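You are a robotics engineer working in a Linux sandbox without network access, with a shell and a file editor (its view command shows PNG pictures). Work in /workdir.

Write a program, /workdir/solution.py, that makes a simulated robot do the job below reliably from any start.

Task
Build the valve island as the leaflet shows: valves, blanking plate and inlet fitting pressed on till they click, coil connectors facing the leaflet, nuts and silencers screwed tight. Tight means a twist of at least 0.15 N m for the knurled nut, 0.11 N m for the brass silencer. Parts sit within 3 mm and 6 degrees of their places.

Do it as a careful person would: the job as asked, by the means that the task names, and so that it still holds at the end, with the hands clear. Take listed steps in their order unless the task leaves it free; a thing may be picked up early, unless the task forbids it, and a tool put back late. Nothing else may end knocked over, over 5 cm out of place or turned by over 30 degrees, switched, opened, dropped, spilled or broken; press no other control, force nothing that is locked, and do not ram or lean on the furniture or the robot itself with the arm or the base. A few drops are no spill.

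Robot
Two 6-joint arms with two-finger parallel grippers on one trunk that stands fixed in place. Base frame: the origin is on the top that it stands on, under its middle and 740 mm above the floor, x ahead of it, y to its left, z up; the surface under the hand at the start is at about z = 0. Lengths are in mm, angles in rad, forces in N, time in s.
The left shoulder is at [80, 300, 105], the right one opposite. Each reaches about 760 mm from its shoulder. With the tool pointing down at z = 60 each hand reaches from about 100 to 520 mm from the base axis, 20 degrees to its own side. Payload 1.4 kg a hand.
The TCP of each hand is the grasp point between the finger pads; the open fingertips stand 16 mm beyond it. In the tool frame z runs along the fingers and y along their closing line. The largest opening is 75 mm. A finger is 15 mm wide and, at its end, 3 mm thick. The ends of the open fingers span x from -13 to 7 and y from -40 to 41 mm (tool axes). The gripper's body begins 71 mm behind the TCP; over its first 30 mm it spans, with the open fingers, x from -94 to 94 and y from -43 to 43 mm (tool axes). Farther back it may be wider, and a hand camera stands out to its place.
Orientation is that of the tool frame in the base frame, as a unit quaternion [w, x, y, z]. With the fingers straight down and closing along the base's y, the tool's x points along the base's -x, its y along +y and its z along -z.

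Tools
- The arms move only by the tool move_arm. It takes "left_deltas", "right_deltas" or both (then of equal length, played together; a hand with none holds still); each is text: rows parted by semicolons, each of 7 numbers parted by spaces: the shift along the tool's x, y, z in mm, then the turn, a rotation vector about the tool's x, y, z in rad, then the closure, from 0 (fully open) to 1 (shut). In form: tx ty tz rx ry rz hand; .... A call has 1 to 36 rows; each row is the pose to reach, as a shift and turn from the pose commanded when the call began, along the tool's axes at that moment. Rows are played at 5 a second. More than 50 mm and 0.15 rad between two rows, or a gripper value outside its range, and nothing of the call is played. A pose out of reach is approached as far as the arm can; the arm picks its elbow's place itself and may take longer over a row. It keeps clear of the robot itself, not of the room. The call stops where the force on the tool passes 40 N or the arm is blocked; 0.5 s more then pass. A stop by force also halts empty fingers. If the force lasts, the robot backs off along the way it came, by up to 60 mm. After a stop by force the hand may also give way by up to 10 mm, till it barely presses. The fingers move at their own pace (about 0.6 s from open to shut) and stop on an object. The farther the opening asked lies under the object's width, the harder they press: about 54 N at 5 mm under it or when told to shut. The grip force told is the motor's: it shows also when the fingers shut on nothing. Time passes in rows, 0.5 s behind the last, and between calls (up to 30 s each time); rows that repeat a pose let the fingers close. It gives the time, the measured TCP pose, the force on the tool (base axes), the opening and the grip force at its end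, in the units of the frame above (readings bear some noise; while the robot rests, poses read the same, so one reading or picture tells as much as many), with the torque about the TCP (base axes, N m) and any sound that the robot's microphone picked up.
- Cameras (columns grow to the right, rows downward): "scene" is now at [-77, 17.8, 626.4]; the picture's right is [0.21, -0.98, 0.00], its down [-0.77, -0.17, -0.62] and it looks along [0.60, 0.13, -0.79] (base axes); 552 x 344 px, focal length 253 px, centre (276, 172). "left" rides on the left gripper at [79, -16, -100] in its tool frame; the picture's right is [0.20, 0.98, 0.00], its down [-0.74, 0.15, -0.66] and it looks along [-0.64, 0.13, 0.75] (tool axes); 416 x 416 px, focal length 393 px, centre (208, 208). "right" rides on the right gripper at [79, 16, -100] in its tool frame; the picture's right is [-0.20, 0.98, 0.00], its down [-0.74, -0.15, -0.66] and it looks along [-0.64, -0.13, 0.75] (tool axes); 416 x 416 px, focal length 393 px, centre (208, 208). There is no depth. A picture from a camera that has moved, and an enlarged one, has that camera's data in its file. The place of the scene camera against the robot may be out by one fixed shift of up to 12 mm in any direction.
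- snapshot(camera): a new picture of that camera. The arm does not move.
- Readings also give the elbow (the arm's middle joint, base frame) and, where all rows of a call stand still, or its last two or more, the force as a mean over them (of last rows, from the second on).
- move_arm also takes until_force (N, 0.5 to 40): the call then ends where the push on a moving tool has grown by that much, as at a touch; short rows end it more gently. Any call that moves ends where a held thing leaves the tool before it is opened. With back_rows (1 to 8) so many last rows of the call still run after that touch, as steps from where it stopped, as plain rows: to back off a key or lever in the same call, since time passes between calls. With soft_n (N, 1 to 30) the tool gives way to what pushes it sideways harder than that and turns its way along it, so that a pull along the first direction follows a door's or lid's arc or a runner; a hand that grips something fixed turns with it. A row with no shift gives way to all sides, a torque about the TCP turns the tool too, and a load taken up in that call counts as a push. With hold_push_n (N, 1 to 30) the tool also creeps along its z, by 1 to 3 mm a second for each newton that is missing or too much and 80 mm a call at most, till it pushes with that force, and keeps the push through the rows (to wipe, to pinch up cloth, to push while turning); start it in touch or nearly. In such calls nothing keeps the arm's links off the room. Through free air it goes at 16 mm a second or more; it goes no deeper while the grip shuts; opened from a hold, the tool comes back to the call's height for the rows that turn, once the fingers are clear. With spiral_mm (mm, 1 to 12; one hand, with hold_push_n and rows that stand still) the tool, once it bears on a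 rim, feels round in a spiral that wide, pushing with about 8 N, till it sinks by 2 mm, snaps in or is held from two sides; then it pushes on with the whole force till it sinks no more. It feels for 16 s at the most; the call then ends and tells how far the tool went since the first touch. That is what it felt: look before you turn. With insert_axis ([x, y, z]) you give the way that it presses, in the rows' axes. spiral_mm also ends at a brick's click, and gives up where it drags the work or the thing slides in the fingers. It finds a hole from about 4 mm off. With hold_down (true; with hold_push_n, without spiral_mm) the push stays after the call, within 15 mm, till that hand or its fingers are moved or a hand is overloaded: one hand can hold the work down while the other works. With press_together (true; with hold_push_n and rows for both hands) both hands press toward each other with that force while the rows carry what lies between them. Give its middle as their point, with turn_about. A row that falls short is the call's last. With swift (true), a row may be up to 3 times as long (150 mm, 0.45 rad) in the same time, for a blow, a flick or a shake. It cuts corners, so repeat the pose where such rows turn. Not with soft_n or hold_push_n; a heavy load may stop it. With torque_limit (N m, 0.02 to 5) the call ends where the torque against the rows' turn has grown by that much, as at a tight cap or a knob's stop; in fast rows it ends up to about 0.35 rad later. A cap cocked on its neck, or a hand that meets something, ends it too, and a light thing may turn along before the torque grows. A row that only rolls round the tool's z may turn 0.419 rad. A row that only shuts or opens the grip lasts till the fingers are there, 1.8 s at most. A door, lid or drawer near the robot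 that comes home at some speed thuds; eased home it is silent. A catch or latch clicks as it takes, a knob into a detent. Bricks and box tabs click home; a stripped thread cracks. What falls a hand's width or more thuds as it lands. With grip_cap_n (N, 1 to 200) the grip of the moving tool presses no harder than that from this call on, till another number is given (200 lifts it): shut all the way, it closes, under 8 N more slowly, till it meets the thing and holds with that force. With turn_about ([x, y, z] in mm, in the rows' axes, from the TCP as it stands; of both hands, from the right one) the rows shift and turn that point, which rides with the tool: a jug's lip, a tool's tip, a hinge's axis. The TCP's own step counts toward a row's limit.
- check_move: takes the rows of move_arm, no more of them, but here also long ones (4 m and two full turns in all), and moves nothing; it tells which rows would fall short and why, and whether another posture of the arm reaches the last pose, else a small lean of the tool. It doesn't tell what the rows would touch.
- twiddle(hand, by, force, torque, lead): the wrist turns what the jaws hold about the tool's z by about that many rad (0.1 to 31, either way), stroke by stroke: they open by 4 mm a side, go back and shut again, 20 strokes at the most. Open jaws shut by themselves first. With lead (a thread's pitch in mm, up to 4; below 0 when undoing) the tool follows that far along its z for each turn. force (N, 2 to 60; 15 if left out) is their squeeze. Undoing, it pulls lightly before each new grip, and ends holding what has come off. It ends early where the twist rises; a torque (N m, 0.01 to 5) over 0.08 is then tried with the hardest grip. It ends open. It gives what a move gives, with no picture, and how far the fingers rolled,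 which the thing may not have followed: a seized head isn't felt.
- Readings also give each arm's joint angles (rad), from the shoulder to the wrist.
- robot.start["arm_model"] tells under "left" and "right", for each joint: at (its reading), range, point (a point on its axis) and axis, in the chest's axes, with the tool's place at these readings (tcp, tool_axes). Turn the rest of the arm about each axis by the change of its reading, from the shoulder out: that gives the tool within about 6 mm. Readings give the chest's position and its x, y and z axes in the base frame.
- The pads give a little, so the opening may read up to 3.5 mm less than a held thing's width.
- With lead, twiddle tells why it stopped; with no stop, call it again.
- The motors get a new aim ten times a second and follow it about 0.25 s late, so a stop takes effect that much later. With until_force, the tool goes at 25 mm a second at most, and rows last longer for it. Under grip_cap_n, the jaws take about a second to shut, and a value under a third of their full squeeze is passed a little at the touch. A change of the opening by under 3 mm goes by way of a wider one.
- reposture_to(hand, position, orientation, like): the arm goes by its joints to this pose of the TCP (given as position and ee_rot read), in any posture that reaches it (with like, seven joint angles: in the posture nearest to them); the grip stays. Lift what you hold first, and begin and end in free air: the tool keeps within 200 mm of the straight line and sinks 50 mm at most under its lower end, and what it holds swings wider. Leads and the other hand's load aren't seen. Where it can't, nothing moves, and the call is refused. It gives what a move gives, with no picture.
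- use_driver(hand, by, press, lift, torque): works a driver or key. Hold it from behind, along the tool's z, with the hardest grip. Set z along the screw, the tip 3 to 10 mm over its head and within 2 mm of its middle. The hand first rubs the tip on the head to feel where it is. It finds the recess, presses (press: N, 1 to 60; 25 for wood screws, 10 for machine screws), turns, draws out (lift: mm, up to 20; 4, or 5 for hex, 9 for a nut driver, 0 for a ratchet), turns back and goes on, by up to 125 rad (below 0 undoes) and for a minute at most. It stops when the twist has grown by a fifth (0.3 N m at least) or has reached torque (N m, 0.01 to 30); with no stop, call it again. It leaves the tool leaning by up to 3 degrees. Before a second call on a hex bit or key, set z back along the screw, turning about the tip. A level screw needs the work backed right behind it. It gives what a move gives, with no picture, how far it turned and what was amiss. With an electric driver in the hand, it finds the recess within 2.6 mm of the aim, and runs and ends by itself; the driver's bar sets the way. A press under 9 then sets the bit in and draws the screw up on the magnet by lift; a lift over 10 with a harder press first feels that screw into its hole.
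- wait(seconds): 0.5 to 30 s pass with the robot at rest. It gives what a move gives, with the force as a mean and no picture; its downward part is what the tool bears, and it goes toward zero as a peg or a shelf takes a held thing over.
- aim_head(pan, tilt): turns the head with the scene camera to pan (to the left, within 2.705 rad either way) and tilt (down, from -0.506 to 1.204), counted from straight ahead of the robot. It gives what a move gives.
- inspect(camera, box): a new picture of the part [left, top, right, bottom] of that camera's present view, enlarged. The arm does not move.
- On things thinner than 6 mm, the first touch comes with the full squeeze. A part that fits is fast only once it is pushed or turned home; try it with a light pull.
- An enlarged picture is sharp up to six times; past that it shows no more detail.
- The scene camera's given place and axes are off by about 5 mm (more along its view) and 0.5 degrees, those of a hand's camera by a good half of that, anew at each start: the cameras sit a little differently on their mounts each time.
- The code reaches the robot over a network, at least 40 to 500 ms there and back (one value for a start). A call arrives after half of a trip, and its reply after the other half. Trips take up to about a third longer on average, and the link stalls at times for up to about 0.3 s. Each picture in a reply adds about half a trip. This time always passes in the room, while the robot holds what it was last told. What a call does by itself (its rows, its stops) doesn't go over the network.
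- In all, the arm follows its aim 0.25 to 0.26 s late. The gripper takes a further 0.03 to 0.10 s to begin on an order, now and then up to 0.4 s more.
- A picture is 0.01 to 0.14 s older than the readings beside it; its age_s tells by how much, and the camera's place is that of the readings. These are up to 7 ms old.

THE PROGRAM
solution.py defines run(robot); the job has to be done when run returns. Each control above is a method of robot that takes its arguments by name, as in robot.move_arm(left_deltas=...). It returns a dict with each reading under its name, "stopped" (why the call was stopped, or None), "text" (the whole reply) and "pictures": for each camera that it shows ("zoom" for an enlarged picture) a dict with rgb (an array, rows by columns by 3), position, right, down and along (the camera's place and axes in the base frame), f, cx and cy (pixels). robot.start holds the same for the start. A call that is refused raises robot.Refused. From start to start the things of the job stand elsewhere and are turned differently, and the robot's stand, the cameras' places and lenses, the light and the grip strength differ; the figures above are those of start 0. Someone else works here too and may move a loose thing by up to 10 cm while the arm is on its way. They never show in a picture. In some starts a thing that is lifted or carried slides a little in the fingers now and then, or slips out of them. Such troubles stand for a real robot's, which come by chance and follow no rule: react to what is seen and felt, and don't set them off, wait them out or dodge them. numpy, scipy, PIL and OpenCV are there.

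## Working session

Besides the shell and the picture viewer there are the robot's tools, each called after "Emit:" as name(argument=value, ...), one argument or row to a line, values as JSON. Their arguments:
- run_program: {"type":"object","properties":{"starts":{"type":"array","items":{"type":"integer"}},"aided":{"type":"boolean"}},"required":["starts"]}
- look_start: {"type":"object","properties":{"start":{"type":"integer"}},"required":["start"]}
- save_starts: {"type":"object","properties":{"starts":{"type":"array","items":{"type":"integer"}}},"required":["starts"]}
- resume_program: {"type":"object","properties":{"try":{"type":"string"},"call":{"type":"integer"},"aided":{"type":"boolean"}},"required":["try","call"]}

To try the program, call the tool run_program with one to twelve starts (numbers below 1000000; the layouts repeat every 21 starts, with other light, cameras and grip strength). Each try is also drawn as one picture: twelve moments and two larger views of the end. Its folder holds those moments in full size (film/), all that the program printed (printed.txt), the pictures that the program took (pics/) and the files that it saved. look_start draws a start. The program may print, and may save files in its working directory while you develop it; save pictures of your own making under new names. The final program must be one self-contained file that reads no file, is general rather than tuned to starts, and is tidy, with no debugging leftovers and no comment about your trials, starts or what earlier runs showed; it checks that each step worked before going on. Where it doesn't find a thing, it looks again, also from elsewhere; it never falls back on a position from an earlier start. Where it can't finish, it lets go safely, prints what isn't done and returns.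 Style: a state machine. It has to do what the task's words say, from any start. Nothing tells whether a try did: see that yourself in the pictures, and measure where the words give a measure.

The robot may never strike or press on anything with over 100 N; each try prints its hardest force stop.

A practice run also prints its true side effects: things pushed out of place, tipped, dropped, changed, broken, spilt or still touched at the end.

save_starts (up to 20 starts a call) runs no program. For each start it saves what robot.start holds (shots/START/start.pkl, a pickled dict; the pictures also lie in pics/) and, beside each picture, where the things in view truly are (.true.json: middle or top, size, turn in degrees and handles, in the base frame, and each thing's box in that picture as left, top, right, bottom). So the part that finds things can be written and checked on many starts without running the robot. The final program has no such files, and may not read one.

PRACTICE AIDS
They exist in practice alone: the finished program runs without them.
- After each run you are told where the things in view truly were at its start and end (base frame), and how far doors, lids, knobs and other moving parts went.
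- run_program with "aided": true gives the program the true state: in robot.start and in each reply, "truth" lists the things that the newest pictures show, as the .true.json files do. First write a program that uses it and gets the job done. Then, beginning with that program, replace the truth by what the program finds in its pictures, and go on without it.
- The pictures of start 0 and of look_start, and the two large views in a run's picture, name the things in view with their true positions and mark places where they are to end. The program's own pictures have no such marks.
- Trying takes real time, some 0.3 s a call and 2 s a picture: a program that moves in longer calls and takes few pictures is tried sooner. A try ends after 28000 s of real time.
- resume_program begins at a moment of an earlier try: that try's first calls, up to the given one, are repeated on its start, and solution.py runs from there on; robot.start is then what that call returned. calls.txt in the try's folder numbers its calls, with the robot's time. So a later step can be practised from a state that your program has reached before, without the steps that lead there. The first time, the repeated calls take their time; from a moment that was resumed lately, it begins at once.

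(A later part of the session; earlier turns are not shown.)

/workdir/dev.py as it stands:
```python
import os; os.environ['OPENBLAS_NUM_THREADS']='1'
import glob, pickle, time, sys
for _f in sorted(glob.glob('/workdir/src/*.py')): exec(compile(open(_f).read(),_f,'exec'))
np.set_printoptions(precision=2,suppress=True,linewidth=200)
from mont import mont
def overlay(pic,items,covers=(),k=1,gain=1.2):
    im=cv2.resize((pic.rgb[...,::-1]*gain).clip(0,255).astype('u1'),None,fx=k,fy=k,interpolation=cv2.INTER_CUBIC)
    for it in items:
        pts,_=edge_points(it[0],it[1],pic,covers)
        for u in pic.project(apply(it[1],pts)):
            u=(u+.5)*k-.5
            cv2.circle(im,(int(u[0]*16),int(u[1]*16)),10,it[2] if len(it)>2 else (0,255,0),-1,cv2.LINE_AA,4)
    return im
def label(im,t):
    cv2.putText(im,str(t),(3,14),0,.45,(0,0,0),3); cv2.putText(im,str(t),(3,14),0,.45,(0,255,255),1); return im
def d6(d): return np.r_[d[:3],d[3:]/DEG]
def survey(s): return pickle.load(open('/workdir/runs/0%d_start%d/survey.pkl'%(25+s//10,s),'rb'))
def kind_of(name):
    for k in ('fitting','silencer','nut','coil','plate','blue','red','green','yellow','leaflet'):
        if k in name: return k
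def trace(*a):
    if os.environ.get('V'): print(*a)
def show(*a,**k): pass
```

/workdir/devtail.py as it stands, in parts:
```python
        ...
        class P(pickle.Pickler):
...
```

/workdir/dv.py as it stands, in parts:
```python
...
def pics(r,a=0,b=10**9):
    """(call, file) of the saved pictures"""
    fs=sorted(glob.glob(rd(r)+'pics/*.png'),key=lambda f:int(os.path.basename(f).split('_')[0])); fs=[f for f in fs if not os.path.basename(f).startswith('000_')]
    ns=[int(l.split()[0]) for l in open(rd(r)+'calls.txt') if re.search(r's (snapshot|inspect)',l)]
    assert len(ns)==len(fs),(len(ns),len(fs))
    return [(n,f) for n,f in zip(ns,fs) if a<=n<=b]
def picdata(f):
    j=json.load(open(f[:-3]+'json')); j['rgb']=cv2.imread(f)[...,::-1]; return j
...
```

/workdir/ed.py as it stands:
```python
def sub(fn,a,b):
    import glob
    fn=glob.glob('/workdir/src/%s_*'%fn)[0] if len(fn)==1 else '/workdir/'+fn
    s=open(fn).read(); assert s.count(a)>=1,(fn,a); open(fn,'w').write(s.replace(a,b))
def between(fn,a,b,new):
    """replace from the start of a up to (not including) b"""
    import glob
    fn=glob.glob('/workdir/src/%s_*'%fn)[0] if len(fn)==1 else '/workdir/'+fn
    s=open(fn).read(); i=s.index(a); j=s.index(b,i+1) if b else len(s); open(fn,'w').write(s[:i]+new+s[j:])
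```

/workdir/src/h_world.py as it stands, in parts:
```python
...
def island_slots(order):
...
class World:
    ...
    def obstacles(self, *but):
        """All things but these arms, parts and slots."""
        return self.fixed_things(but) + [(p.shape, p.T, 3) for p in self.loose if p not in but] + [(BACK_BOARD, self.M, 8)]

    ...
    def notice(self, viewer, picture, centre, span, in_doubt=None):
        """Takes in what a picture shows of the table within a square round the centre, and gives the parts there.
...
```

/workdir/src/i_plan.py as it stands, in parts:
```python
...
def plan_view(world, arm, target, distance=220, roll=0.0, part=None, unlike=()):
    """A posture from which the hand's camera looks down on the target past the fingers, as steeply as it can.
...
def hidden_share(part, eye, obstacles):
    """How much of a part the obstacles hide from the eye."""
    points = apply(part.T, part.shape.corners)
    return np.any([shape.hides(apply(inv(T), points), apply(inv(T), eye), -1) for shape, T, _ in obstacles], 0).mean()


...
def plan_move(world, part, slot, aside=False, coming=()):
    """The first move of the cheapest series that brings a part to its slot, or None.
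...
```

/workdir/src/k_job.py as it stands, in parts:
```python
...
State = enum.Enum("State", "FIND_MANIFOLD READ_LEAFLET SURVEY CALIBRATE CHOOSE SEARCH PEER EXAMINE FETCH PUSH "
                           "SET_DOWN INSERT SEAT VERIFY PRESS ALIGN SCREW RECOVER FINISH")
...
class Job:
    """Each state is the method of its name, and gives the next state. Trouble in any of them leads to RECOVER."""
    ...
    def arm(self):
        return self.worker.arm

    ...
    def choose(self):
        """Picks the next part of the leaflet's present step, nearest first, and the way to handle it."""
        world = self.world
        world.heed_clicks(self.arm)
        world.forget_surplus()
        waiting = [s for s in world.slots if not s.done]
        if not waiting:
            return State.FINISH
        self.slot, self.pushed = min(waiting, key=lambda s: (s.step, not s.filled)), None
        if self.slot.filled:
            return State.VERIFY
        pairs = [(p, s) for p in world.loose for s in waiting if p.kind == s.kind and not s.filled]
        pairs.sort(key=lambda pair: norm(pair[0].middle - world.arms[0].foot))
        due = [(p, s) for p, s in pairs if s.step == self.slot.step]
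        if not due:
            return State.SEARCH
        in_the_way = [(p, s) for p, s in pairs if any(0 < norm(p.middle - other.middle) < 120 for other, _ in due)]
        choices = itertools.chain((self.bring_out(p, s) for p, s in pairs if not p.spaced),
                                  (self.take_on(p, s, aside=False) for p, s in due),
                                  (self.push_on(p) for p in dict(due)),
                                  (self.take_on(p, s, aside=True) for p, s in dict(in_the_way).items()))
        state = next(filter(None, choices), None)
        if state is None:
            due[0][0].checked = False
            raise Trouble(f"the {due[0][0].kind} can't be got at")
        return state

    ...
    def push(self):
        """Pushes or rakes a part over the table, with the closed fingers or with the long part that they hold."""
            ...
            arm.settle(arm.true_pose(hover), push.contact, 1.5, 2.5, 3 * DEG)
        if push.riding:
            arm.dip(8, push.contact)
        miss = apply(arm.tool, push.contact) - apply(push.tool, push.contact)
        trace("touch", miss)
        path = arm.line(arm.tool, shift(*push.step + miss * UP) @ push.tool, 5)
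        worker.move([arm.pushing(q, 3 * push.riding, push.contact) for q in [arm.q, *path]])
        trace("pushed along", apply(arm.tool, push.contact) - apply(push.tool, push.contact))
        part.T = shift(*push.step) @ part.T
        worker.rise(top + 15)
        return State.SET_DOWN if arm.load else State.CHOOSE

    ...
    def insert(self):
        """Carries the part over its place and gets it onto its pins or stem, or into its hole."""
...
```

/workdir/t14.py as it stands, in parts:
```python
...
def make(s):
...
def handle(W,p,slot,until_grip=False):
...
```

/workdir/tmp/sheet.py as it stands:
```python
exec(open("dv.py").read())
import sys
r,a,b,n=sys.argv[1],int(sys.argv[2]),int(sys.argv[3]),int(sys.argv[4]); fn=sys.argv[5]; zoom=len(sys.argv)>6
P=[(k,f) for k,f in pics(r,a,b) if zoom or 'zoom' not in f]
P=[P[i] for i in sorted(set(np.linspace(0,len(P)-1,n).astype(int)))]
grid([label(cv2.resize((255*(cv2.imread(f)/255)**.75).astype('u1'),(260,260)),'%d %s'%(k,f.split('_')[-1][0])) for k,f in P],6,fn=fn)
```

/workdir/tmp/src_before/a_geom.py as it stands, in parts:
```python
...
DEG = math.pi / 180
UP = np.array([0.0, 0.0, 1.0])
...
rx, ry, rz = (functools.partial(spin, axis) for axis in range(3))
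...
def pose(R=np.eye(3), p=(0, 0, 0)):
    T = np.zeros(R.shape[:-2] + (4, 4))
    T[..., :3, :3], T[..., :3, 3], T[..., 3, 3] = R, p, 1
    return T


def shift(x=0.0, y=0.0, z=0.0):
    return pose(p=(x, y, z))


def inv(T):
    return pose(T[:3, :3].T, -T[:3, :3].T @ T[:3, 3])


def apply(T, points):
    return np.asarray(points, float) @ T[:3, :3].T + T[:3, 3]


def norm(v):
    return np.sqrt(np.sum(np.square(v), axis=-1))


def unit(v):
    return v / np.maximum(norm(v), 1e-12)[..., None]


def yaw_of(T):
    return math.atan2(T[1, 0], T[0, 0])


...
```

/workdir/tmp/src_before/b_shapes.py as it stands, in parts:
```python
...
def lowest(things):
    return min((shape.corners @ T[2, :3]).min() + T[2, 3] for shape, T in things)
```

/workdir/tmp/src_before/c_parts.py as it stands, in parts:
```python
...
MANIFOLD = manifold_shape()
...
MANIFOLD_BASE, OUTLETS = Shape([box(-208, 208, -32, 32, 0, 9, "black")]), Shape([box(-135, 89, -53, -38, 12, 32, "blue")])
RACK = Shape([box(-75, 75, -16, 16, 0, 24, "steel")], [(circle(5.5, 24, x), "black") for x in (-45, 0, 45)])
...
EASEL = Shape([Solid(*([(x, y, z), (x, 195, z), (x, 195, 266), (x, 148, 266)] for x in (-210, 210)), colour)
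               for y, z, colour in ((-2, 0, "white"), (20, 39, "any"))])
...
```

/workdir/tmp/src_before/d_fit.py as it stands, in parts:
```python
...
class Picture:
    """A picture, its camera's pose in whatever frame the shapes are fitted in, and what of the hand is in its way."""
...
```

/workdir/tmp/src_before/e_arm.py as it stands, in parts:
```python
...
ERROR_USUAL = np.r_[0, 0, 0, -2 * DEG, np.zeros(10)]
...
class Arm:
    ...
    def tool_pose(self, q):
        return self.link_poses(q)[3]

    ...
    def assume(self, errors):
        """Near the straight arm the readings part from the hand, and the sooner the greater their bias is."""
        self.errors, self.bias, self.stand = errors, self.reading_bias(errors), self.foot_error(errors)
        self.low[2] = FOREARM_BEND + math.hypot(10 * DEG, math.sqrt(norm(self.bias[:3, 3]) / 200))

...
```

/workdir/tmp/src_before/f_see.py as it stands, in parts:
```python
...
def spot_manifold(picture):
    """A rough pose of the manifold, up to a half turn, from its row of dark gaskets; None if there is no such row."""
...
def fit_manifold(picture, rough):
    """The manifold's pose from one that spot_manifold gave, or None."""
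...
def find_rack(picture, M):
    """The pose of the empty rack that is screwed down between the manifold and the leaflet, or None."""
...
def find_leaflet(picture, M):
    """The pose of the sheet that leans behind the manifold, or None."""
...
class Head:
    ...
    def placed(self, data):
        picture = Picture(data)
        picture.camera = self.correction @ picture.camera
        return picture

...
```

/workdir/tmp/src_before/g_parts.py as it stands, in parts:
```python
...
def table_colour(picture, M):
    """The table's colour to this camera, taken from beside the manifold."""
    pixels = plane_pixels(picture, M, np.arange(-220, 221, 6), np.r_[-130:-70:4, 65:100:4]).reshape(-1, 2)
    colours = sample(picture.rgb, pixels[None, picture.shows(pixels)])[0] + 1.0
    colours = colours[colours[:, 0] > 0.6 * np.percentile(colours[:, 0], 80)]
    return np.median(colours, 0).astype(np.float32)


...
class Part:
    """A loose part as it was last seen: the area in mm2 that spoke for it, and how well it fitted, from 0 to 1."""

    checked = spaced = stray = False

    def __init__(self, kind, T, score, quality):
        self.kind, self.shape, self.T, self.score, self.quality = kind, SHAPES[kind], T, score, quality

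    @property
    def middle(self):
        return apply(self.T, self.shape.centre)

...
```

View /workdir/tmp/b.png

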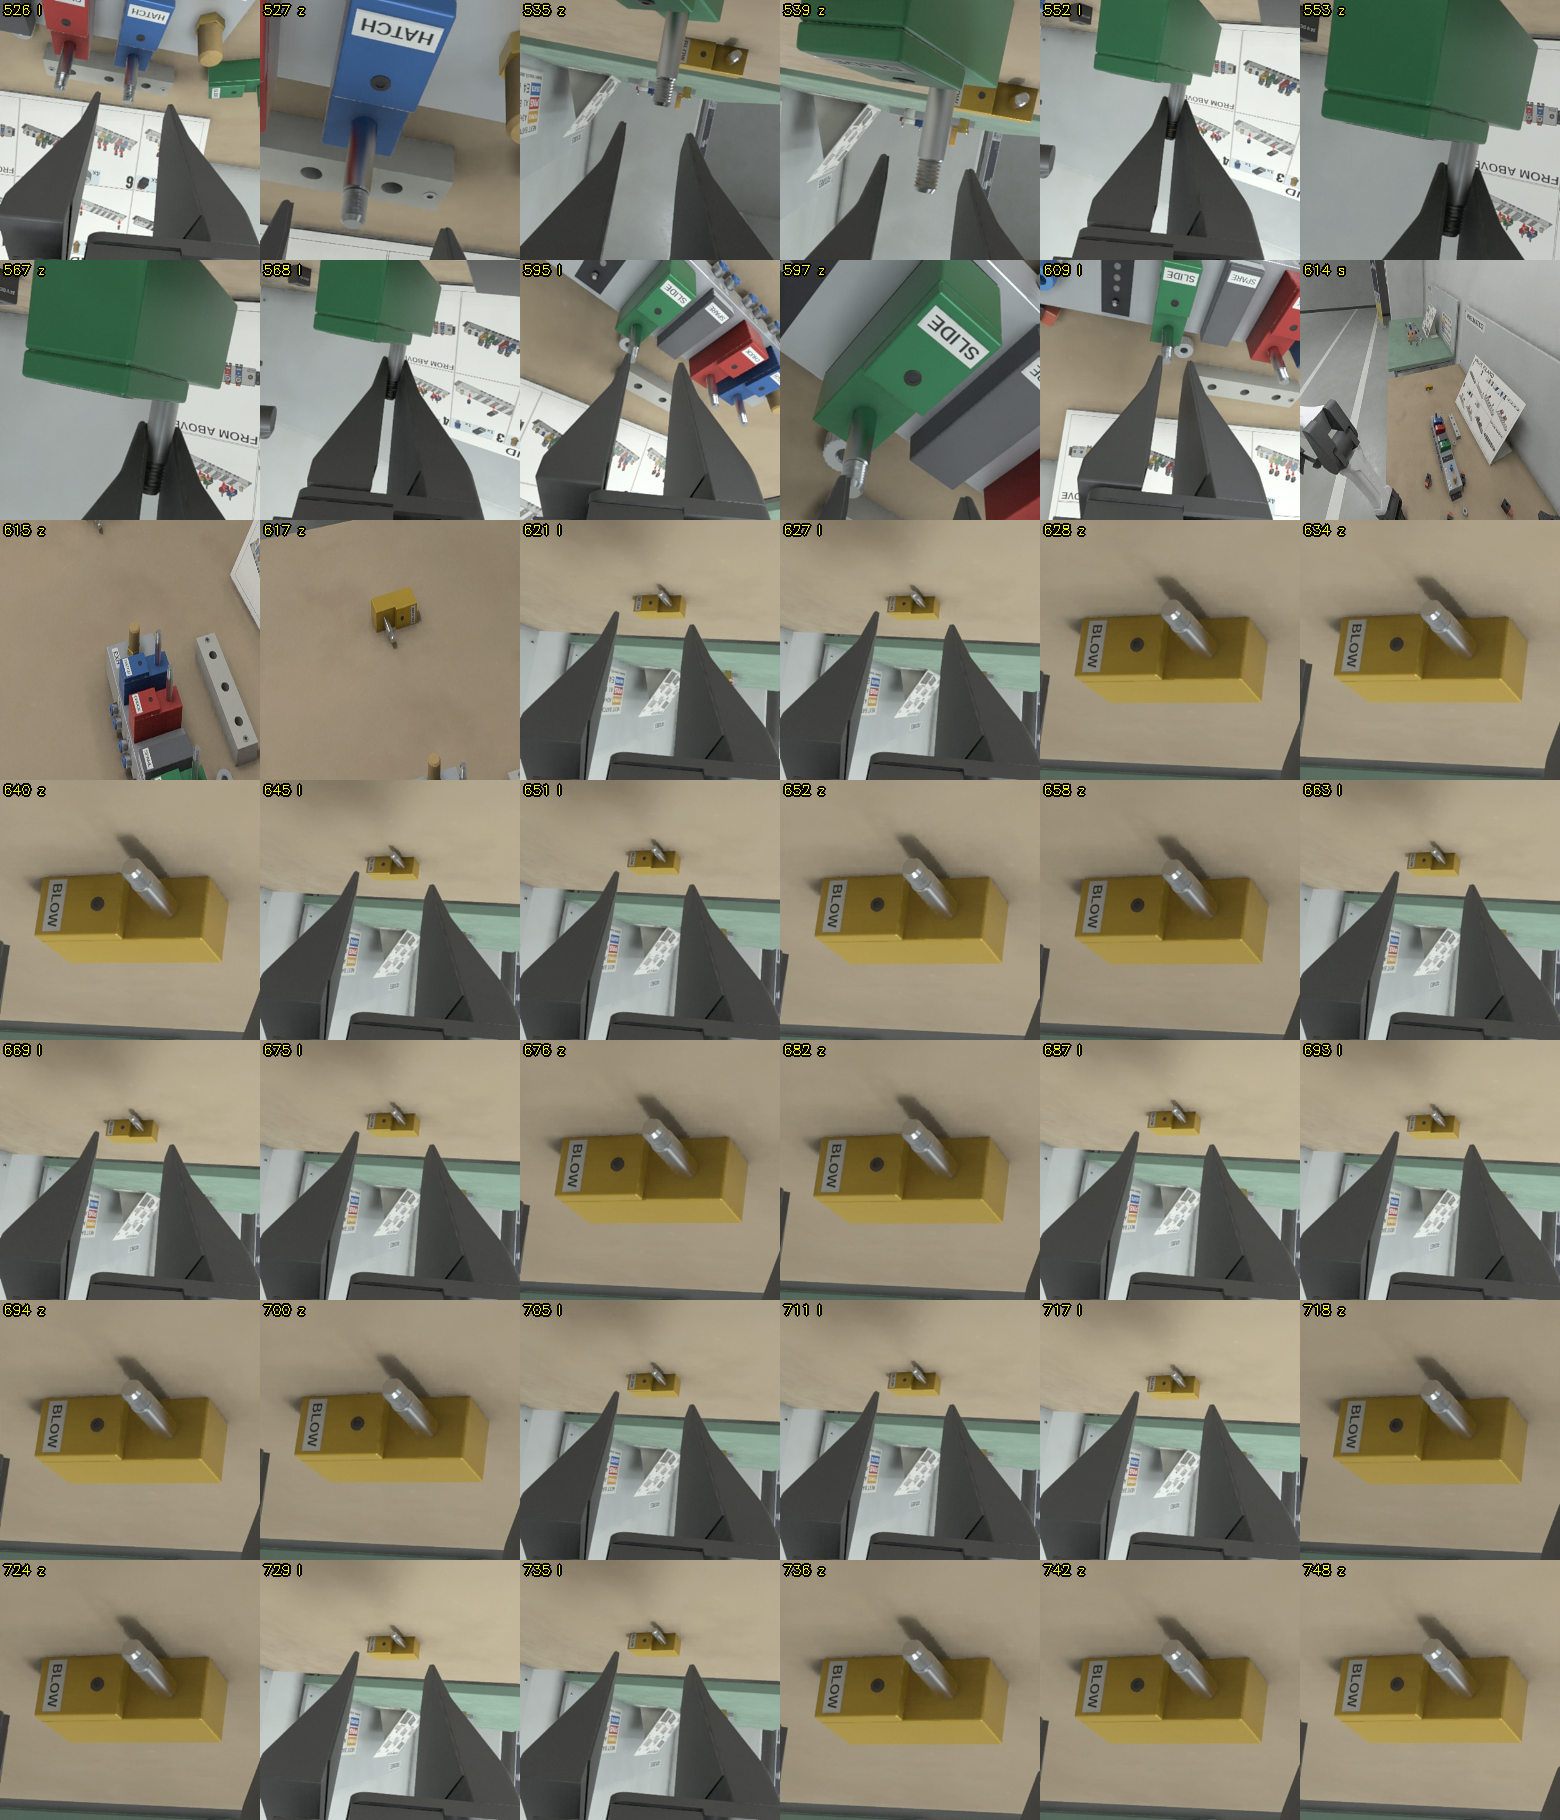

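```bash
cd /workdir; sed -n 119,345p src/i_plan.py; cat t14.py | head -50; ./py tmp/sheet.py 054_start348 45 200 30 tmp/b.png z
```

```text
@functools.lru_cache(maxsize=None)
def grips(kind):
    """All ways to hold a part: the tool's poses in the part's frame, the widths and the penalties."""
    found = []
    for axis, point, width, penalty in HOLDS[kind]:
        for side in (1,) if kind in ROUND and axis == 0 else (1, -1):
            y, z = side * np.eye(3)[axis], np.eye(3)[axis - 1]
            for turn in np.arange(36) * 10 * DEG:
                tool = pose(np.c_[np.cross(y, z), y, z] @ ry(turn), point) @ shift(*-PAD)
                found.append((tool, width, penalty))
    if kind in VALVE_COLOURS:
        for yaw, tilt in itertools.product(range(0, 360, 15), (-20, 0, 15, 30, 40, 50, 56, 62, 66)):
            tool = pose(pointing_down(yaw * DEG, tilt * DEG), (0, STEM_Y, 48 + abs(tilt) / 8)) @ shift(*-PAD)
            found.append((tool, STEM_WIDTH, STEM_PENALTY))
    return tuple(np.array(column) for column in zip(*found))


def off_the_table(tools):
    """Which of these poses of the tool keep the hand's camera, heel and fingertips above the table."""
    points, least = np.array([[90, 0, -115, 1], [-99, 0, -58, 1], [7, 0, 16, 1], [-4, 0, 16, 1]]), [19, 5, -1.5, -1.5]
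    return (tools[..., 2, :] @ points.T > least).all(-1)


def best_opening(arm, tool, width, obstacles):
    """The opening for fingers that come down round a part of this width, and the play that they then have."""
    q, high = arm.above(tool, (0, 40), along_pads=True)
    options = []
    for spare in (9, 6, 4, 2.5):
        opening = min(width + 2 * spare, FULL_OPENING)
        play = min((opening - width) / 2, clearance(arm, q, obstacles, opening, 9))
        if options and play <= options[-1][1] and opening < options[-1][0]:
            break
        options.append((opening, play))
    opening, play = options[-1]
    return opening, min(play, clearance(arm, high, obstacles, opening, 9))


def collide(tools, opening, obstacles):
    """A quick test: which of these poses of the tool, all near one another, put the hand into an obstacle."""
    fingers = finger_shape(opening)
    points = np.vstack([fingers.corners, fingers.rim[fingers.rim[:, 2] > -45][::2], GRIPPER.solids[0].corners, (90, 0, -115)])
    points = (points @ tools[:, :3, :3].transpose(0, 2, 1) + tools[:, None, :3, 3]).reshape(-1, 3)
    inside = np.zeros(len(points), bool)
    for shape, T, _ in obstacles:
        if shape.distance(apply(inv(T), tools[:1, :3, 3]))[0] < 150:
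            local = apply(inv(T), points)
            near = ((local > shape.low - 1) & (local < shape.high + 1)).all(1)
            inside[near] |= shape.distance(local[near]) < 1
    return inside.reshape(len(tools), -1).any(1)


def hidden_share(part, eye, obstacles):
    """How much of a part the obstacles hide from the eye."""
    points = apply(part.T, part.shape.corners)
    return np.any([shape.hides(apply(inv(T), points), apply(inv(T), eye), -1) for shape, T, _ in obstacles], 0).mean()


class Move:
    """An arm takes a part that lies at `source` with the tool at `grip` in the part's frame, and brings it to `target`."""

    def __init__(self, arm, grip, width, play, source, target, final):
        self.arm, self.grip, self.width, self.play = arm, grip, width, play
        self.source, self.target, self.final, self.troubles = source, target, final, 0

    def call_off(self):
        """The part is to go back to where it lay."""
        self.target, self.final = self.source, False


def plan_move(world, part, slot, aside=False, coming=()):
    """The first move of the cheapest series that brings a part to its slot, or None.

    Between two moves the part is set down, to be taken anew from another side or by the other arm.
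    aside: the first move has to end on a free spot of the table.
    coming: things that are not there yet, but are to count as obstacles.
    """
    tools, widths, penalties = grips(part.kind)
    square = part.kind in ROUND and abs(part.T[2, 2]) > 0.9
    stops = [spun_like(part.T, world.M) if square else part.T, world.M @ shift(z=slot.rests_at) @ slot.seat]
    for spot, rest in itertools.product(world.free_spots(part), rest_poses(part.kind)[:1 if upright(part.T) else None]):
        yaws = [0] if part.kind in ROUND and abs(rest[2, 2]) > 0.9 else np.arange(12) * 30 * DEG
        stops += [pose(rz(yaw), spot) @ rest for yaw in yaws]
    spins = np.array([pose(rz(a)) for a in np.arange(24 if part.kind in ROUND else 1) * 15 * DEG])
    hands = (np.array(stops)[:, None] @ spins)[:, :, None] @ tools

    # A stable part may be let go askew, where the hand would otherwise meet the table.
    askew = np.zeros(hands.shape[:3])
    for _ in range(0 if upright(part.T) or part.kind in HEXAGONAL else 2):
        low = ~off_the_table(hands) & (np.arange(len(stops)) > 1)[:, None, None]
        askew += low
        for side in (-1, 1):
            chosen = low & (side * hands[..., 2, 0] > 0.4)
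            hands[chosen] = shift(z=2) @ hands[chosen] @ about(ry(-side * 10 * DEG), PAD)

    slant = np.abs(hands[..., 2, 1])
    usable = (slant < (0.7 if part.stray else 0.14)) & (hands[..., 2, 2] < -0.38) & off_the_table(hands)
    usable[0] &= hands[0, ..., 2, :] @ [*TIP, 1] > (slant[0] - 0.14) * (widths / 2 + 12) - 1.5
    usable[1:] &= slant[1:] < 0.14
    usable[1] &= not slot.thread or widths < 30
    for stop, width in itertools.product((0, 1), set(widths)):
        chosen = usable[stop] & (widths == width)
        if chosen.any():
            usable[stop, chosen] = ~collide(hands[stop, chosen], width + 5, [*world.obstacles(part, *world.arms), *coming])
    rise = np.zeros(hands.shape)
    rise[1, ..., 2, 3] = slot.meets_at - slot.rests_at + 8
    costs = np.full((len(world.arms), *usable.shape), np.inf)
    for arm, cost in zip(world.arms, costs):
        room = np.minimum(arm.postures(hands[usable])[1], arm.postures((hands + rise)[usable])[1]) / DEG
        room -= 2 * (np.nonzero(usable)[0] == 1)
        cost[usable] = np.where(room > 2.5, np.clip(9 - room, 0, None) ** 2 / 6, np.inf)
        if slot.thread:
            first_stroke = np.cumprod([np.isfinite(np.roll(cost[1], k, 0)) for k in range(12)], 0).sum(0)
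            cost[1] += 20 / (1 + first_stroke)
        cost[1] += 25 * np.clip(-0.55 - hands[1, ..., 2, 0], 0, None)
        cost += 4 * hands[..., 2, 0] ** 2 + 30 * slant ** 2 + penalties + 2 * askew + 4 * (arm is not world.arms[0])
        cost += np.clip(4 - (hands[..., 2, :] @ [*TIP, 1]), 0, None)
        for T in world.failed_poses:
            cost += 6 * (apart(hands, T) < 15)
        for T in world.barred_poses[arm.side]:
            cost[apart(hands, T) < 15] = np.inf

    # Nearness to other things is dear to reckon, so it is added only for the grips of the series that looks best.
    # The longer that goes on, the more of it is put up with.
    plays = {}
    for attempt in range(1200):
        series = cheapest_series(np.where(askew > 0, np.inf, costs), costs, aside)
        if series is None:
            return None
        if plays.keys() >= set(series):
            (a, _, _, g), (_, stop, _, _) = series[:2]
            source, target = (hands[index[1:]] @ inv(tools[g]) for index in series[:2])
            return Move(world.arms[a], tools[g], widths[g], plays[series[0]], source, target, stop == 1)
        for index in set(series) - plays.keys():
            arm, hand, g = world.arms[index[0]], hands[index[1:]], index[3]
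            obstacles = [*world.in_the_way_of(arm, part), *coming]
            hidden = index[1] == 0 and hidden_share(part, apply(hand, arm.mount[:3, 3]) + 20 * UP, obstacles) > 0.75
            play = plays[index] = min(best_opening(arm, hand, widths[g], obstacles)[1], 2 if hidden else np.inf)
            fits = gap([(GRIPPER, tools[g]), (CAMERAS[arm.side], tools[g])], [(part.shape, pose())], 4) >= 4
            costs[index] += max(0.0, 7 - play) ** 2 / 3 + 25 * hidden if play > 1.2 and fits else np.inf
            own = arm.self_gap(arm.postures(hand)[0], world.arms)
            costs[index] += max(0.0, 35 - own) ** 2 / 30 if own > 0 else np.inf
        costs[tuple(zip(*plays))] -= 0.1 * (attempt > 150)
    return None


def cheapest_series(taking, leaving, aside):
    """Indices (arm, stop, spin, grip), by turns of taking and leaving the part, from stop 0 to stop 1; or None."""
    take, leave = taking.min(2), leaving.min(2)
    to_go = [np.where(np.arange(take.shape[1]) == 1, 0, np.inf)]
    for _ in range(3):
        holding = (leave + to_go[-1][:, None]).min(1, keepdims=True)
        to_go.append(np.minimum(to_go[-1], 8 + (take + holding).min((0, 2))))
    to_go[-1][:1 + aside] = np.inf
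    series, stop = [], 0
    while stop != 1:
        onward = leave + to_go.pop()[:, None]
        total = take[:, stop] + onward.min(1)
        if not np.isfinite(total.min()):
            return None
        a, g = np.unravel_index(total.argmin(), total.shape)
        series.append((a, stop, taking[a, stop, :, g].argmin(), g))
        stop = onward[a, :, g].argmin()
        series.append((a, stop, leaving[a, stop, :, g].argmin(), g))
    return series


def lowest_point(things, R):
    """The point that meets a level surface first, of things that the tool carries at the orientation R."""
    corners = np.vstack([apply(T, shape.corners) for shape, T in things])
    heights = corners @ R[2]
    return corners[heights < heights.min() + 0.8].mean(0)


def plan_press(world, arm, slot, seat):
    """How to bear down on a part at its seat: the tool's pose, the point of it that touches, and the opening.

    The fingers keep off a valve's override button: they straddle it, or touch in front of it. They reach round a coil.
    """
    all_round = range(0, 360, 30)
    touches = [(slot.shape.high * UP, 8, all_round)]
    if slot.kind in VALVE_COLOURS:
        touches = [((0, -4, 34), 14, (90, -90)), ((0, -21, 34), 0, all_round)]
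    if slot.kind == "coil":
        touches = [((0, COIL_HOLE_Y, 12), 33, (90, -90)), ((0, COIL_HOLE_Y, 20), 31, (90, -90))]
    obstacles, options = world.obstacles(arm, slot) + [(slot.shape, shift(z=-9) @ seat)], []
    for rank, (point, opening, yaws) in enumerate(touches):
        for tilt, yaw in itertools.product(range(-20, 41, 10), yaws):
            R = pointing_down(yaw_of(seat) + yaw * DEG, tilt * DEG)
            contact = lowest_point([(finger_shape(opening), pose())], R)
            tool = pose(R, apply(seat, point) - R @ contact)
            postures, room = arm.postures(np.array([shift(z=10) @ tool, tool]))
            if room.min() > 2.5 * DEG and (play := clearance(arm, postures[1], obstacles, opening, 7)) > 2:
                cost = 40 * rank + abs(tilt) / 2 - 3 * play - min(room.min() / DEG, 10) + abs(postures[1, 5])
                options.append((cost + 3 * max(25 - arm.self_gap(postures[1], world.arms), 0), tool, contact, opening))
    if not options:
        raise Trouble("no room to press")
    return min(options, key=lambda option: option[0])[1:]


def useful_shifts(arm, part, obstacles):
    """Clear shifts over the table that take a part into the open and within easy reach of the arm, the best first."""
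    found = []
    for heading in bearing(arm, part.middle) + np.arange(24) * 15 * DEG:
        steps = np.r_[0, 24:201:8][:, None] * rz(heading)[:, 0]
        gaps = np.array([gap([(part.shape, shift(*step) @ part.T)], obstacles) for step in steps])
        strain = np.clip(np.abs(norm(part.middle + steps - arm.foot) - 350) - 170, 0, None)
        costs = 0.5 * strain - gaps + 0.1 * norm(steps)
        costs[np.minimum.accumulate(gaps) < min(gaps[0] - 1, 12)] = np.inf
        if costs.argmin():
            found.append((costs.min(), steps[costs.argmin()]))
    return [step for _, step in sorted(found, key=lambda f: f[0])]


def resting_lift(things, tool, part):
    """How far the tool has to be raised till the things that it carries are clear of a part."""
    lift = 0.0
    for shape, T in things:
        points, down = apply(inv(tool @ T) @ part.T, part.shape.rim), -(tool @ T)[2, :3]
        for planes in (solid.planes for solid in shape.solids):
            pace = planes[:, :3] @ down + 1e-9
            crossings = (planes[:, 3:] + 1 - planes[:, :3] @ points.T) / pace[:, None]
            enter, leave = crossings[pace < 0].max(0), crossings[pace > 0].min(0)
            lift = leave[leave > enter].max(initial=lift)
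    return lift


# The tool starts at a pose and moves by a step. Where it can't get down behind the part, it rides on its far edge.
from dev import *
LL=pickle.load(open('tmp/LL.pkl','rb'))
def make(s):
    D=survey(s); M=D['M']; dz=shift(z=-M[2,3]); M=dz@M
    for p in [D['man']]+[p for _,p in D['tiles']]: p.camera=dz@p.camera
    class r: start=pickle.load(open('shots/%d/start.pkl'%s,'rb'))
    arms=[Arm(r,h) for h in('left','right')]
    for A,q in zip(arms,D['q']): A.told=A.commanded=inv(A.bias)@A.tool_pose(q)
    W=World(sorted(arms,key=lambda a:norm(a.foot-M[:3,3]))); W.M=M=pose(rz(yaw_of(M)),M[:3,3]); L=LL[s]
    W.fixtures+=[(MANIFOLD,M,4),(MANIFOLD_BASE,M,4),(RACK,find_rack(D['man'],M) if find_rack(D['man'],M) is not None else M@shift(-97,122),4),(EASEL,pose(rz(yaw_of(L)),L[:3,3]*[1,1,0]),8)]
    W.slots=island_slots(('blue','red','plate','green','yellow'))
    fn='tmp/W%d.pkl'%s
    if os.path.exists(fn): W.loose,W.bare=pickle.load(open(fn,'rb'))
    else:
        tab=table_colour(D['man'],M)
        for (x,y),p in D['tiles']:
            c=apply(M,[x,y,0]); W.notice(type('H',(),{'table':tab}),p,c,112); p._tones=None
        W.forget_surplus(); pickle.dump((W.loose,W.bare),open(fn,'wb'))
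    W.loose+=[Part(k,M@T,1,1) for k,T in pickle.load(open('tmp/hidden.pkl','rb')).get(s,[])]
    return W
def handle(W,p,slot,until_grip=False):
    txt=p.kind[:3]+':'; A=W.arms[0]
    for i in range(6):
        m=plan_move(W,p,slot)
        if m is None:
            txt+='NONE(%d)'%norm(p.middle-A.foot); ob=W.obstacles(p,A); d=plan_push(A,p,ob)
            if d is None:
                r=plan_rake(W,A,p)
                if r is None: return txt+'!!!'
                d=plan_push(A,p,ob,r[1].width,[(r[0].shape,inv(r[1].grip))]); txt+='R'+r[0].kind[:3]+'%d'%d.contact[2]
            txt+='S%d/%d/%d%s'%(math.acos(-d.tool[2,2])/DEG+.5,A.postures(d.tool)[0][5]/DEG,norm(d.step),'r'*int(d.riding)); p.T=shift(*d.step)@p.T; continue
        if until_grip: break
        T=m.source@m.grip; pl=m.play
        txt+='%s%d%s%s'%('m' if m.arm is A else 'O',round(-math.asin(T[2,0])/DEG),'w' if m.width>40 else '','(%.0f)'%pl if pl<4 else '')
        g=m.arm.self_gap(m.arm.postures(T)[0],W.arms[1:]); txt+='<%d>'%g if g<30 else ''
        if m.final: break
        p.T=m.target
    return txt
if __name__=='__main__':
  for s in map(int,sys.argv[1:]):
    W=make(s); out=[]; t0=time.time()
    for A in W.arms:
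        q=A.q; A.errors=ERROR_USUAL.copy(); A.errors[3]=float(os.environ.get('J4',-2))*DEG; A.bias=A.reading_bias(A.errors); A.told=inv(A.bias)@A.tool_pose(q)
    for p in sorted(W.loose,key=lambda p:norm(p.middle-W.arms[0].foot)):
        if min(norm(p.middle-a.foot) for a in W.arms)>560: out.append(handle(W,p,[x for x in W.slots if x.kind==p.kind][0],True))
    for slot in W.slots:
        ps=sorted([p for p in W.loose if p.kind==slot.kind],key=lambda p:norm(p.middle-W.M[:3,3]))
        if not ps: continue
        p=ps[0]; out.append(handle(W,p,slot)); W.loose.remove(p); slot.filled=slot.done=True
    print(s,'%.0fs'%(time.time()-t0),' '.join(o for o in out if set(o[4:])&set('(<Ow')),flush=True)
```

View /workdir/tmp/b.png

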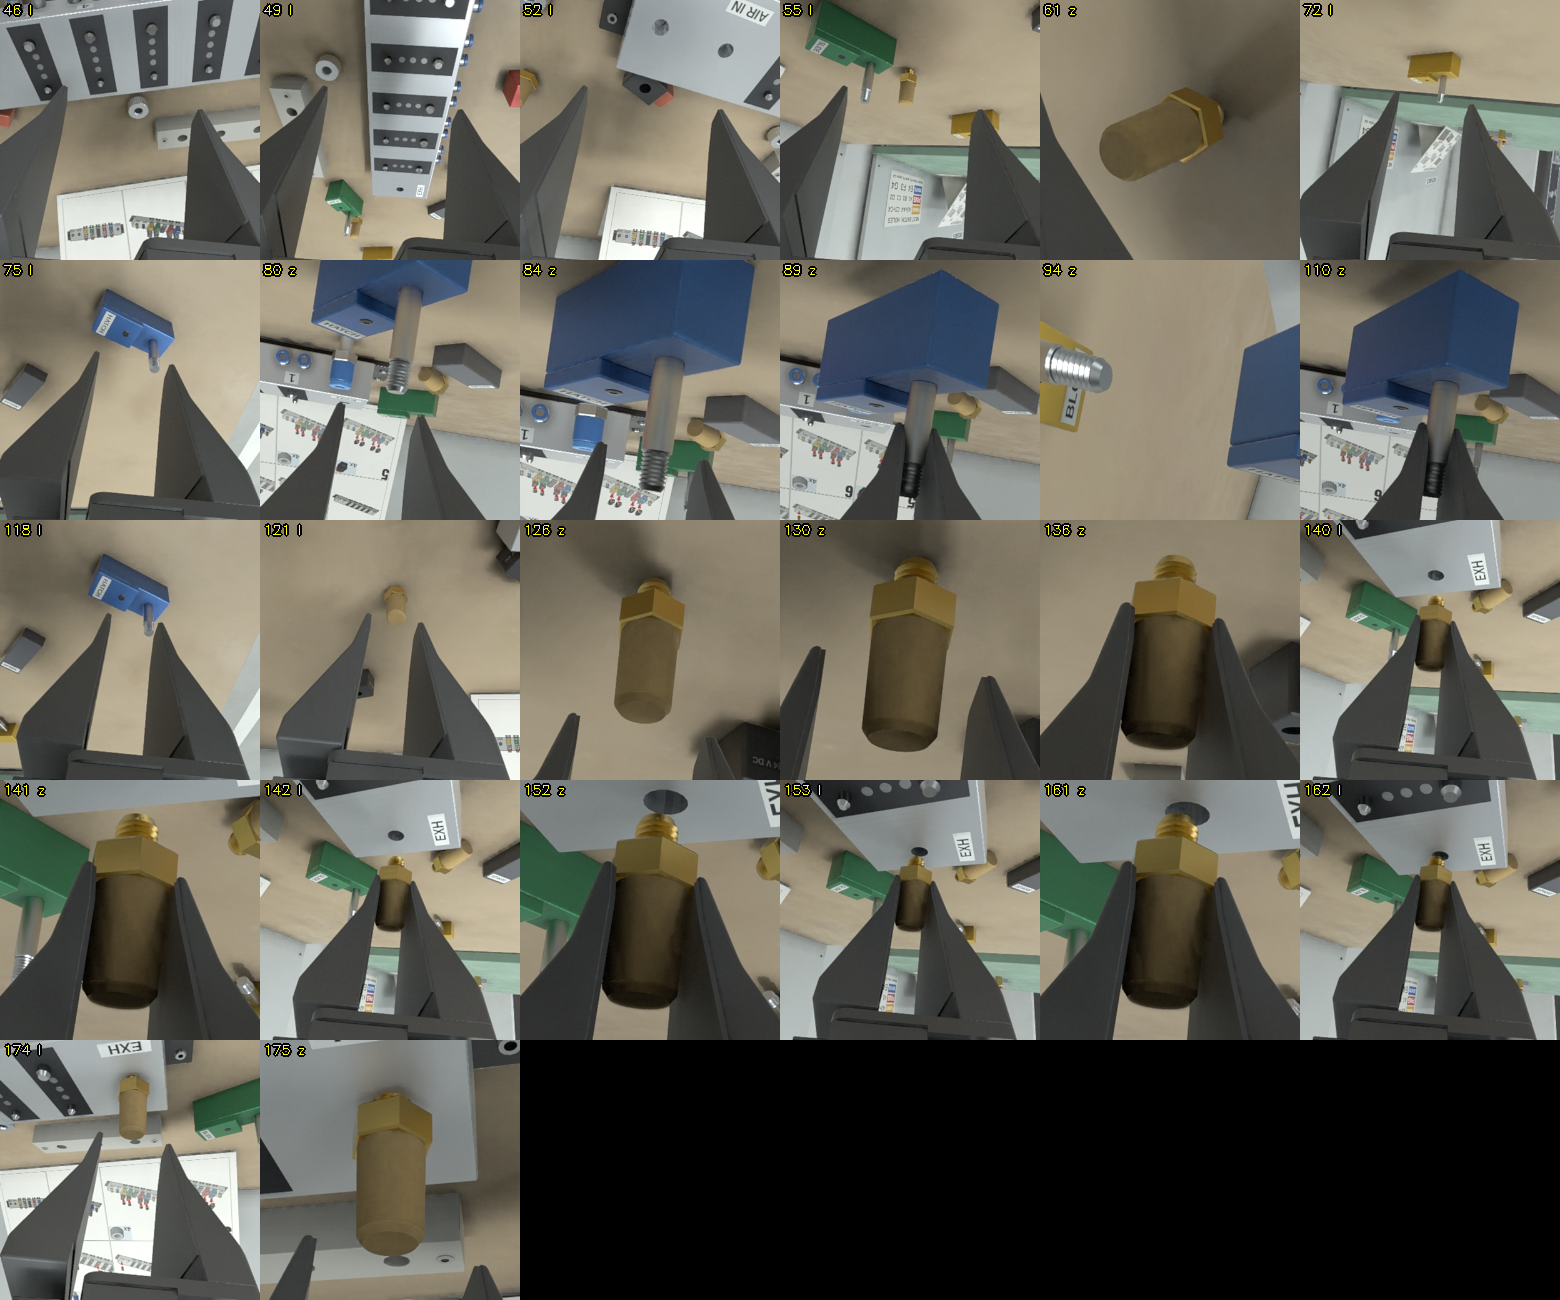

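```bash
cd /workdir; cat > tmp/e.py <<'EOF'
from ed import *
sub('g','checked = spaced = stray = False','checked = spaced = stray = shoved = False')
sub('k','''        part.T = shift(*push.step) @ part.T
''','''        part.T, part.shoved = shift(*push.step) @ part.T, True
''')
sub('k','''            return State.VERIFY
        pairs = ''','''            return State.VERIFY
        shoved = [p for p in world.loose if p.shoved]
        if shoved:
            self.part, shoved[0].shoved = shoved[0], False
            return State.EXAMINE
        pairs = ''')
EOF
./py tmp/e.py; sed -n 345,425p src/i_plan.py
cat > tmp/r341.py <<'EOF'
exec(open("dv.py").read())
def trace(*a): pass
S=341; run='054_start%d'%S; P=dict(pics(run))
class R:
    start=pickle.load(open('shots/%d/start.pkl'%S,'rb')); Refused=KeyError
r=R(); j=Job(r); w=j.world
rough=spot_manifold(j.head.whole); pic=Picture(picdata(P[7])); M=fit_manifold(pic,rough)
j.head.table,j.head.correction=table_colour(pic,M),shift(z=-M[2,3])
w.M=pose(rz(yaw_of(M)),M[:3,3]*[1,1,0]); w.slots=island_slots(('blue','red','plate','green','yellow'))
w.fixtures=[(MANIFOLD,w.M,4),(MANIFOLD_BASE,w.M,4),(RACK,find_rack(j.head.placed(picdata(P[8])),w.M),4)]
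for n in sorted(P)[3:7]:
    sh=find_leaflet(j.head.placed(picdata(P[n])),w.M)
    if sh is not None: w.fixtures.append((EASEL,pose(rz(yaw_of(sh)),sh[:3,3]*[1,1,0]),8)); break
print(len(w.fixtures))
w.arms.sort(key=lambda arm: norm(arm.foot - rough[:3, 3]))
def put(A,q): A.told=A.commanded=inv(A.bias)@A.tool_pose(q)
for A in w.arms: A.errors=ERROR_USUAL.copy(); A.assume(A.errors); A.home=A.swung_out if A is w.arms[0] else A.drawn_in; put(A,A.drawn_in)
for s in w.slots:
    if s.step<=4: s.filled=s.done=s.fast=True
hp=j.head.placed(picdata(P[859])); c=apply(w.M,[-70,70,0])
w.notice(j.head,hp,c,120); print([(p.kind,apply(inv(w.M),p.middle),round(p.quality,2)) for p in w.loose])
coil=[p for p in w.loose if p.kind=='coil'][0]
print('head again',[(p.kind,round(p.quality,2)) for p in w.notice(j.head,hp,coil.middle,120,coil)])
coil=[p for p in w.loose if p.kind=='coil'][0]
for A in w.arms:
    tried=[]
    for i in range(3):
        q=plan_view(w,A,coil.middle,part=coil,unlike=tried); eye=apply(A.tool_pose(q),A.mount[:3,3]); tried.append(eye)
        print(A.side,apply(inv(w.M),eye),'hidden',hidden_share(coil,eye,w.obstacles(A,coil)))
w.bare[:]=True
m=plan_move(w,coil,[s for s in w.slots if s.kind=='coil'][0]); print(m and (m.arm.side,m.play,m.width,m.final,hidden_share(coil,apply(m.source@m.grip,m.arm.mount[:3,3])+20*UP,w.obstacles(m.arm,coil))))
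EOF
cat > tmp/r348.py <<'EOF'
import sys; sys.path.insert(0,'/workdir')
from t14 import *
import json,glob
def trace(*a): pass
import dev; dev.trace=trace
W=make(12)
def put(A,q): A.told=A.commanded=inv(A.bias)@A.tool_pose(q)
for A in W.arms: A.errors=ERROR_USUAL.copy(); A.errors[3]=-2*DEG; A.assume(A.errors); A.home=A.swung_out if A is W.arms[0] else A.drawn_in; put(A,A.home)
A=W.arms[0]; y=[p for p in W.loose if p.kind=='yellow'][0]; print(A.side,y.middle,norm(y.middle-A.foot))
to=unit((A.foot-y.middle)*[1,1,0])
T=max((y.T@pose(ry(s*90*DEG)) for s in(1,-1)),key=lambda T:T[:3,2]@to)
mid=apply(T,(y.shape.low+y.shape.high)/2); y.T=shift(*(np.array([759,517,13])-mid))@T; print(y.middle,norm(y.middle-A.foot),lowest([(y.shape,y.T)]))
slot=[s for s in W.slots if s.kind=='yellow'][0]
t=time.time(); print(handle(W,y,slot),time.time()-t)
EOF
(timeout 100 ./py tmp/r341.py > tmp/o1 2>&1 & timeout 100 ./py tmp/r348.py > tmp/o2 2>&1; wait); tail -20 tmp/o1; tail tmp/o2
```

```text
# The tool starts at a pose and moves by a step. Where it can't get down behind the part, it rides on its far edge.
Push = collections.namedtuple("Push", "tool contact step riding")
PUSH_ANGLES = np.array(list(itertools.product((*range(-56, 0, 8), *range(0, 77, 4)), (0, -15, 15),
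                                              (0, -45, 45, -70, 70, -90, 90, -105, 105))))


def plan_push(arm, part, obstacles, opening=0, load=(), margin=2 * DEG):
    """How the closed fingers, or the (shape, pose) that they hold, can push or rake a part to a better place; or None."""
    pusher = [(finger_shape(opening), pose()), *load]
    tilt, sway, roll = PUSH_ANGLES.T * DEG
    turns = pointing_down(bearing(arm, part.middle) + sway, tilt) @ rz(roll)
    contacts = np.array([lowest_point(pusher, R) for R in turns])
    hands = pose(turns, -np.einsum("nij,nj->ni", turns, contacts))
    awkward = np.abs(PUSH_ANGLES) @ [1, 0.2, 0.05]

    def clear(tool, step):
        tools = np.array([shift(*step * share) @ tool for share in np.linspace(0, 1, 6)] + [shift(z=15) @ tool])
        postures, room = arm.postures(tools)
        return (room.min() > margin and all(clearance(arm, q, obstacles, opening, 3) >= 3 for q in postures)
                and all(gap([(shape, T @ held) for shape, held in load], obstacles, 5) >= 5 for T in tools)
                and all(arm.self_gap(q, [arm]) > 5 for q in (*postures, *arm.above(tool, [50]))))

    for step in useful_shifts(arm, part, obstacles)[:7]:
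        way, options = unit(step), []
        line = part.middle * [1, 1, 0] + (lowest([(part.shape, part.T)]) + 5) * UP - np.arange(60)[:, None] * way
        rear = line[np.flatnonzero(part.shape.distance(apply(inv(part.T), line + 5 * UP)) < 0.5).max(initial=0)]
        for beyond in (16, 10):
            tools = shift(*(rear - beyond * way)) @ hands
            hopeful = (contacts[:, 2] > 10) & (arm.postures(shift(z=20) @ tools)[1] > margin)
            for i in sorted(np.flatnonzero(hopeful), key=awkward.__getitem__):
                lift = resting_lift(pusher, tools[i], part)
                edge = resting_lift(pusher, shift(*way * (beyond + 2)) @ tools[i], part)
                tool = shift(z=lift) @ tools[i]
                if 0.3 * beyond + lift <= edge < 45 and clear(tool, step):
                    options.append((awkward[i] - beyond, Push(tool, contacts[i], step, lift > 0)))
                    break
        if options:
            return min(options, key=lambda option: option[0])[1]
    return None


def plan_rake(world, arm, part):
    """A long part that the arm can take by one end to rake in a part beyond its reach, and that move; or None."""
    options = []
    for rake in world.loose:
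        if rake is not part and rake.kind in ("plate", "coil", *VALVE_COLOURS):
            tools, widths, _ = grips(rake.kind)
            hands = rake.T @ tools
            usable = (np.abs(hands[:, 2, 1]) < 0.14) & (hands[:, 2, 2] < -0.45) & off_the_table(hands) & (widths < 30)
            for g in np.flatnonzero(usable & (arm.postures(hands)[1] > 4 * DEG)):
                if all(apart(hands[g], T) > 15 for T in world.failed_poses + world.barred_poses[arm.side]):
                    options.append((apply(inv(tools[g]), rake.shape.corners)[:, 2].max(), rake, tools[g], widths[g]))
    tries = 0
    for _, rake, grip, width in sorted(options, key=lambda option: -option[0]):
        play = best_opening(arm, rake.T @ grip, width, world.in_the_way_of(arm, rake))[1]
        if play > 3 and arm.self_gap(arm.postures(rake.T @ grip)[0], world.arms) > 25 and tries < 5:
            tries += 1
            if plan_push(arm, part, world.in_the_way_of(arm, part), width, [(rake.shape, inv(grip))]):
                return rake, Move(arm, grip, width, play, rake.T, rake.T, False)
    return None


def plan_strokes(arm, centre, drop, opening, obstacles):
    """The longest clockwise run of tool poses whose fingers reach down round a point, and can sink with it by drop."""
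    runs = []
    for tilt in (0, 8, 15, 22, 30):
        hand = pose(pointing_down(0, tilt * DEG)) @ shift(*-PAD)
        hand = shift(z=-lowest([(finger_shape(opening), hand)])) @ hand
        tools = np.array([pose(rz(bearing(arm, centre) + a * DEG), centre) for a in np.arange(105, -106, -7.5)]) @ hand
        postures, room = arm.postures(shift(z=-drop) @ tools)
        room = np.minimum(room, arm.postures(tools)[1])
        usable = [r > 2 * DEG and clearance(arm, q, obstacles, opening, 3) >= 2 for q, r in zip(postures, room)]
        for good, run in itertools.groupby(range(len(tools)), usable.__getitem__):
            run = tools[list(run)]
            runs.append((good * len(run) - 0.15 * tilt, run))
    worth, run = max(runs, key=lambda r: r[0])
    if worth <= 0:
        raise Trouble("no room to turn")
    return run


4
[('coil', array([-64.75,  64.21,  14.01]), np.float64(0.56)), ('nut', array([-171.76,   71.99,    7.79]), np.float64(0.67)), ('nut', array([34.5 , 64.24,  7.78]), np.float64(0.61)), ('nut', array([ 49.36, 187.45,   7.76]), np.float64(0.67))]
head again [('coil', np.float64(0.66)), ('nut', np.float64(0.79)), ('nut', np.float64(0.72))]
right [-146.08  -74.91  244.33] hidden 0.375
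right [-203.58   80.39  251.44] hidden 0.0
right [ 18.71 -59.67 247.91] hidden 0.3125
left [-279.44   60.69  195.43] hidden 0.0
left [-192.25  -58.39  225.36] hidden 0.5
left [-117.44   41.81  281.43] hidden 0.0
('right', np.float64(7.3986143034663066), np.int64(44), np.False_, np.float64(0.75))
left [781.3  533.49  33.06] 758.874097099758
[759. 517.  13.] 732.0239067134352 0.06975028183450327
yel:NONE(732)Rblu84S60/-89/200rm40w(2)m10 2.157623291015625
```

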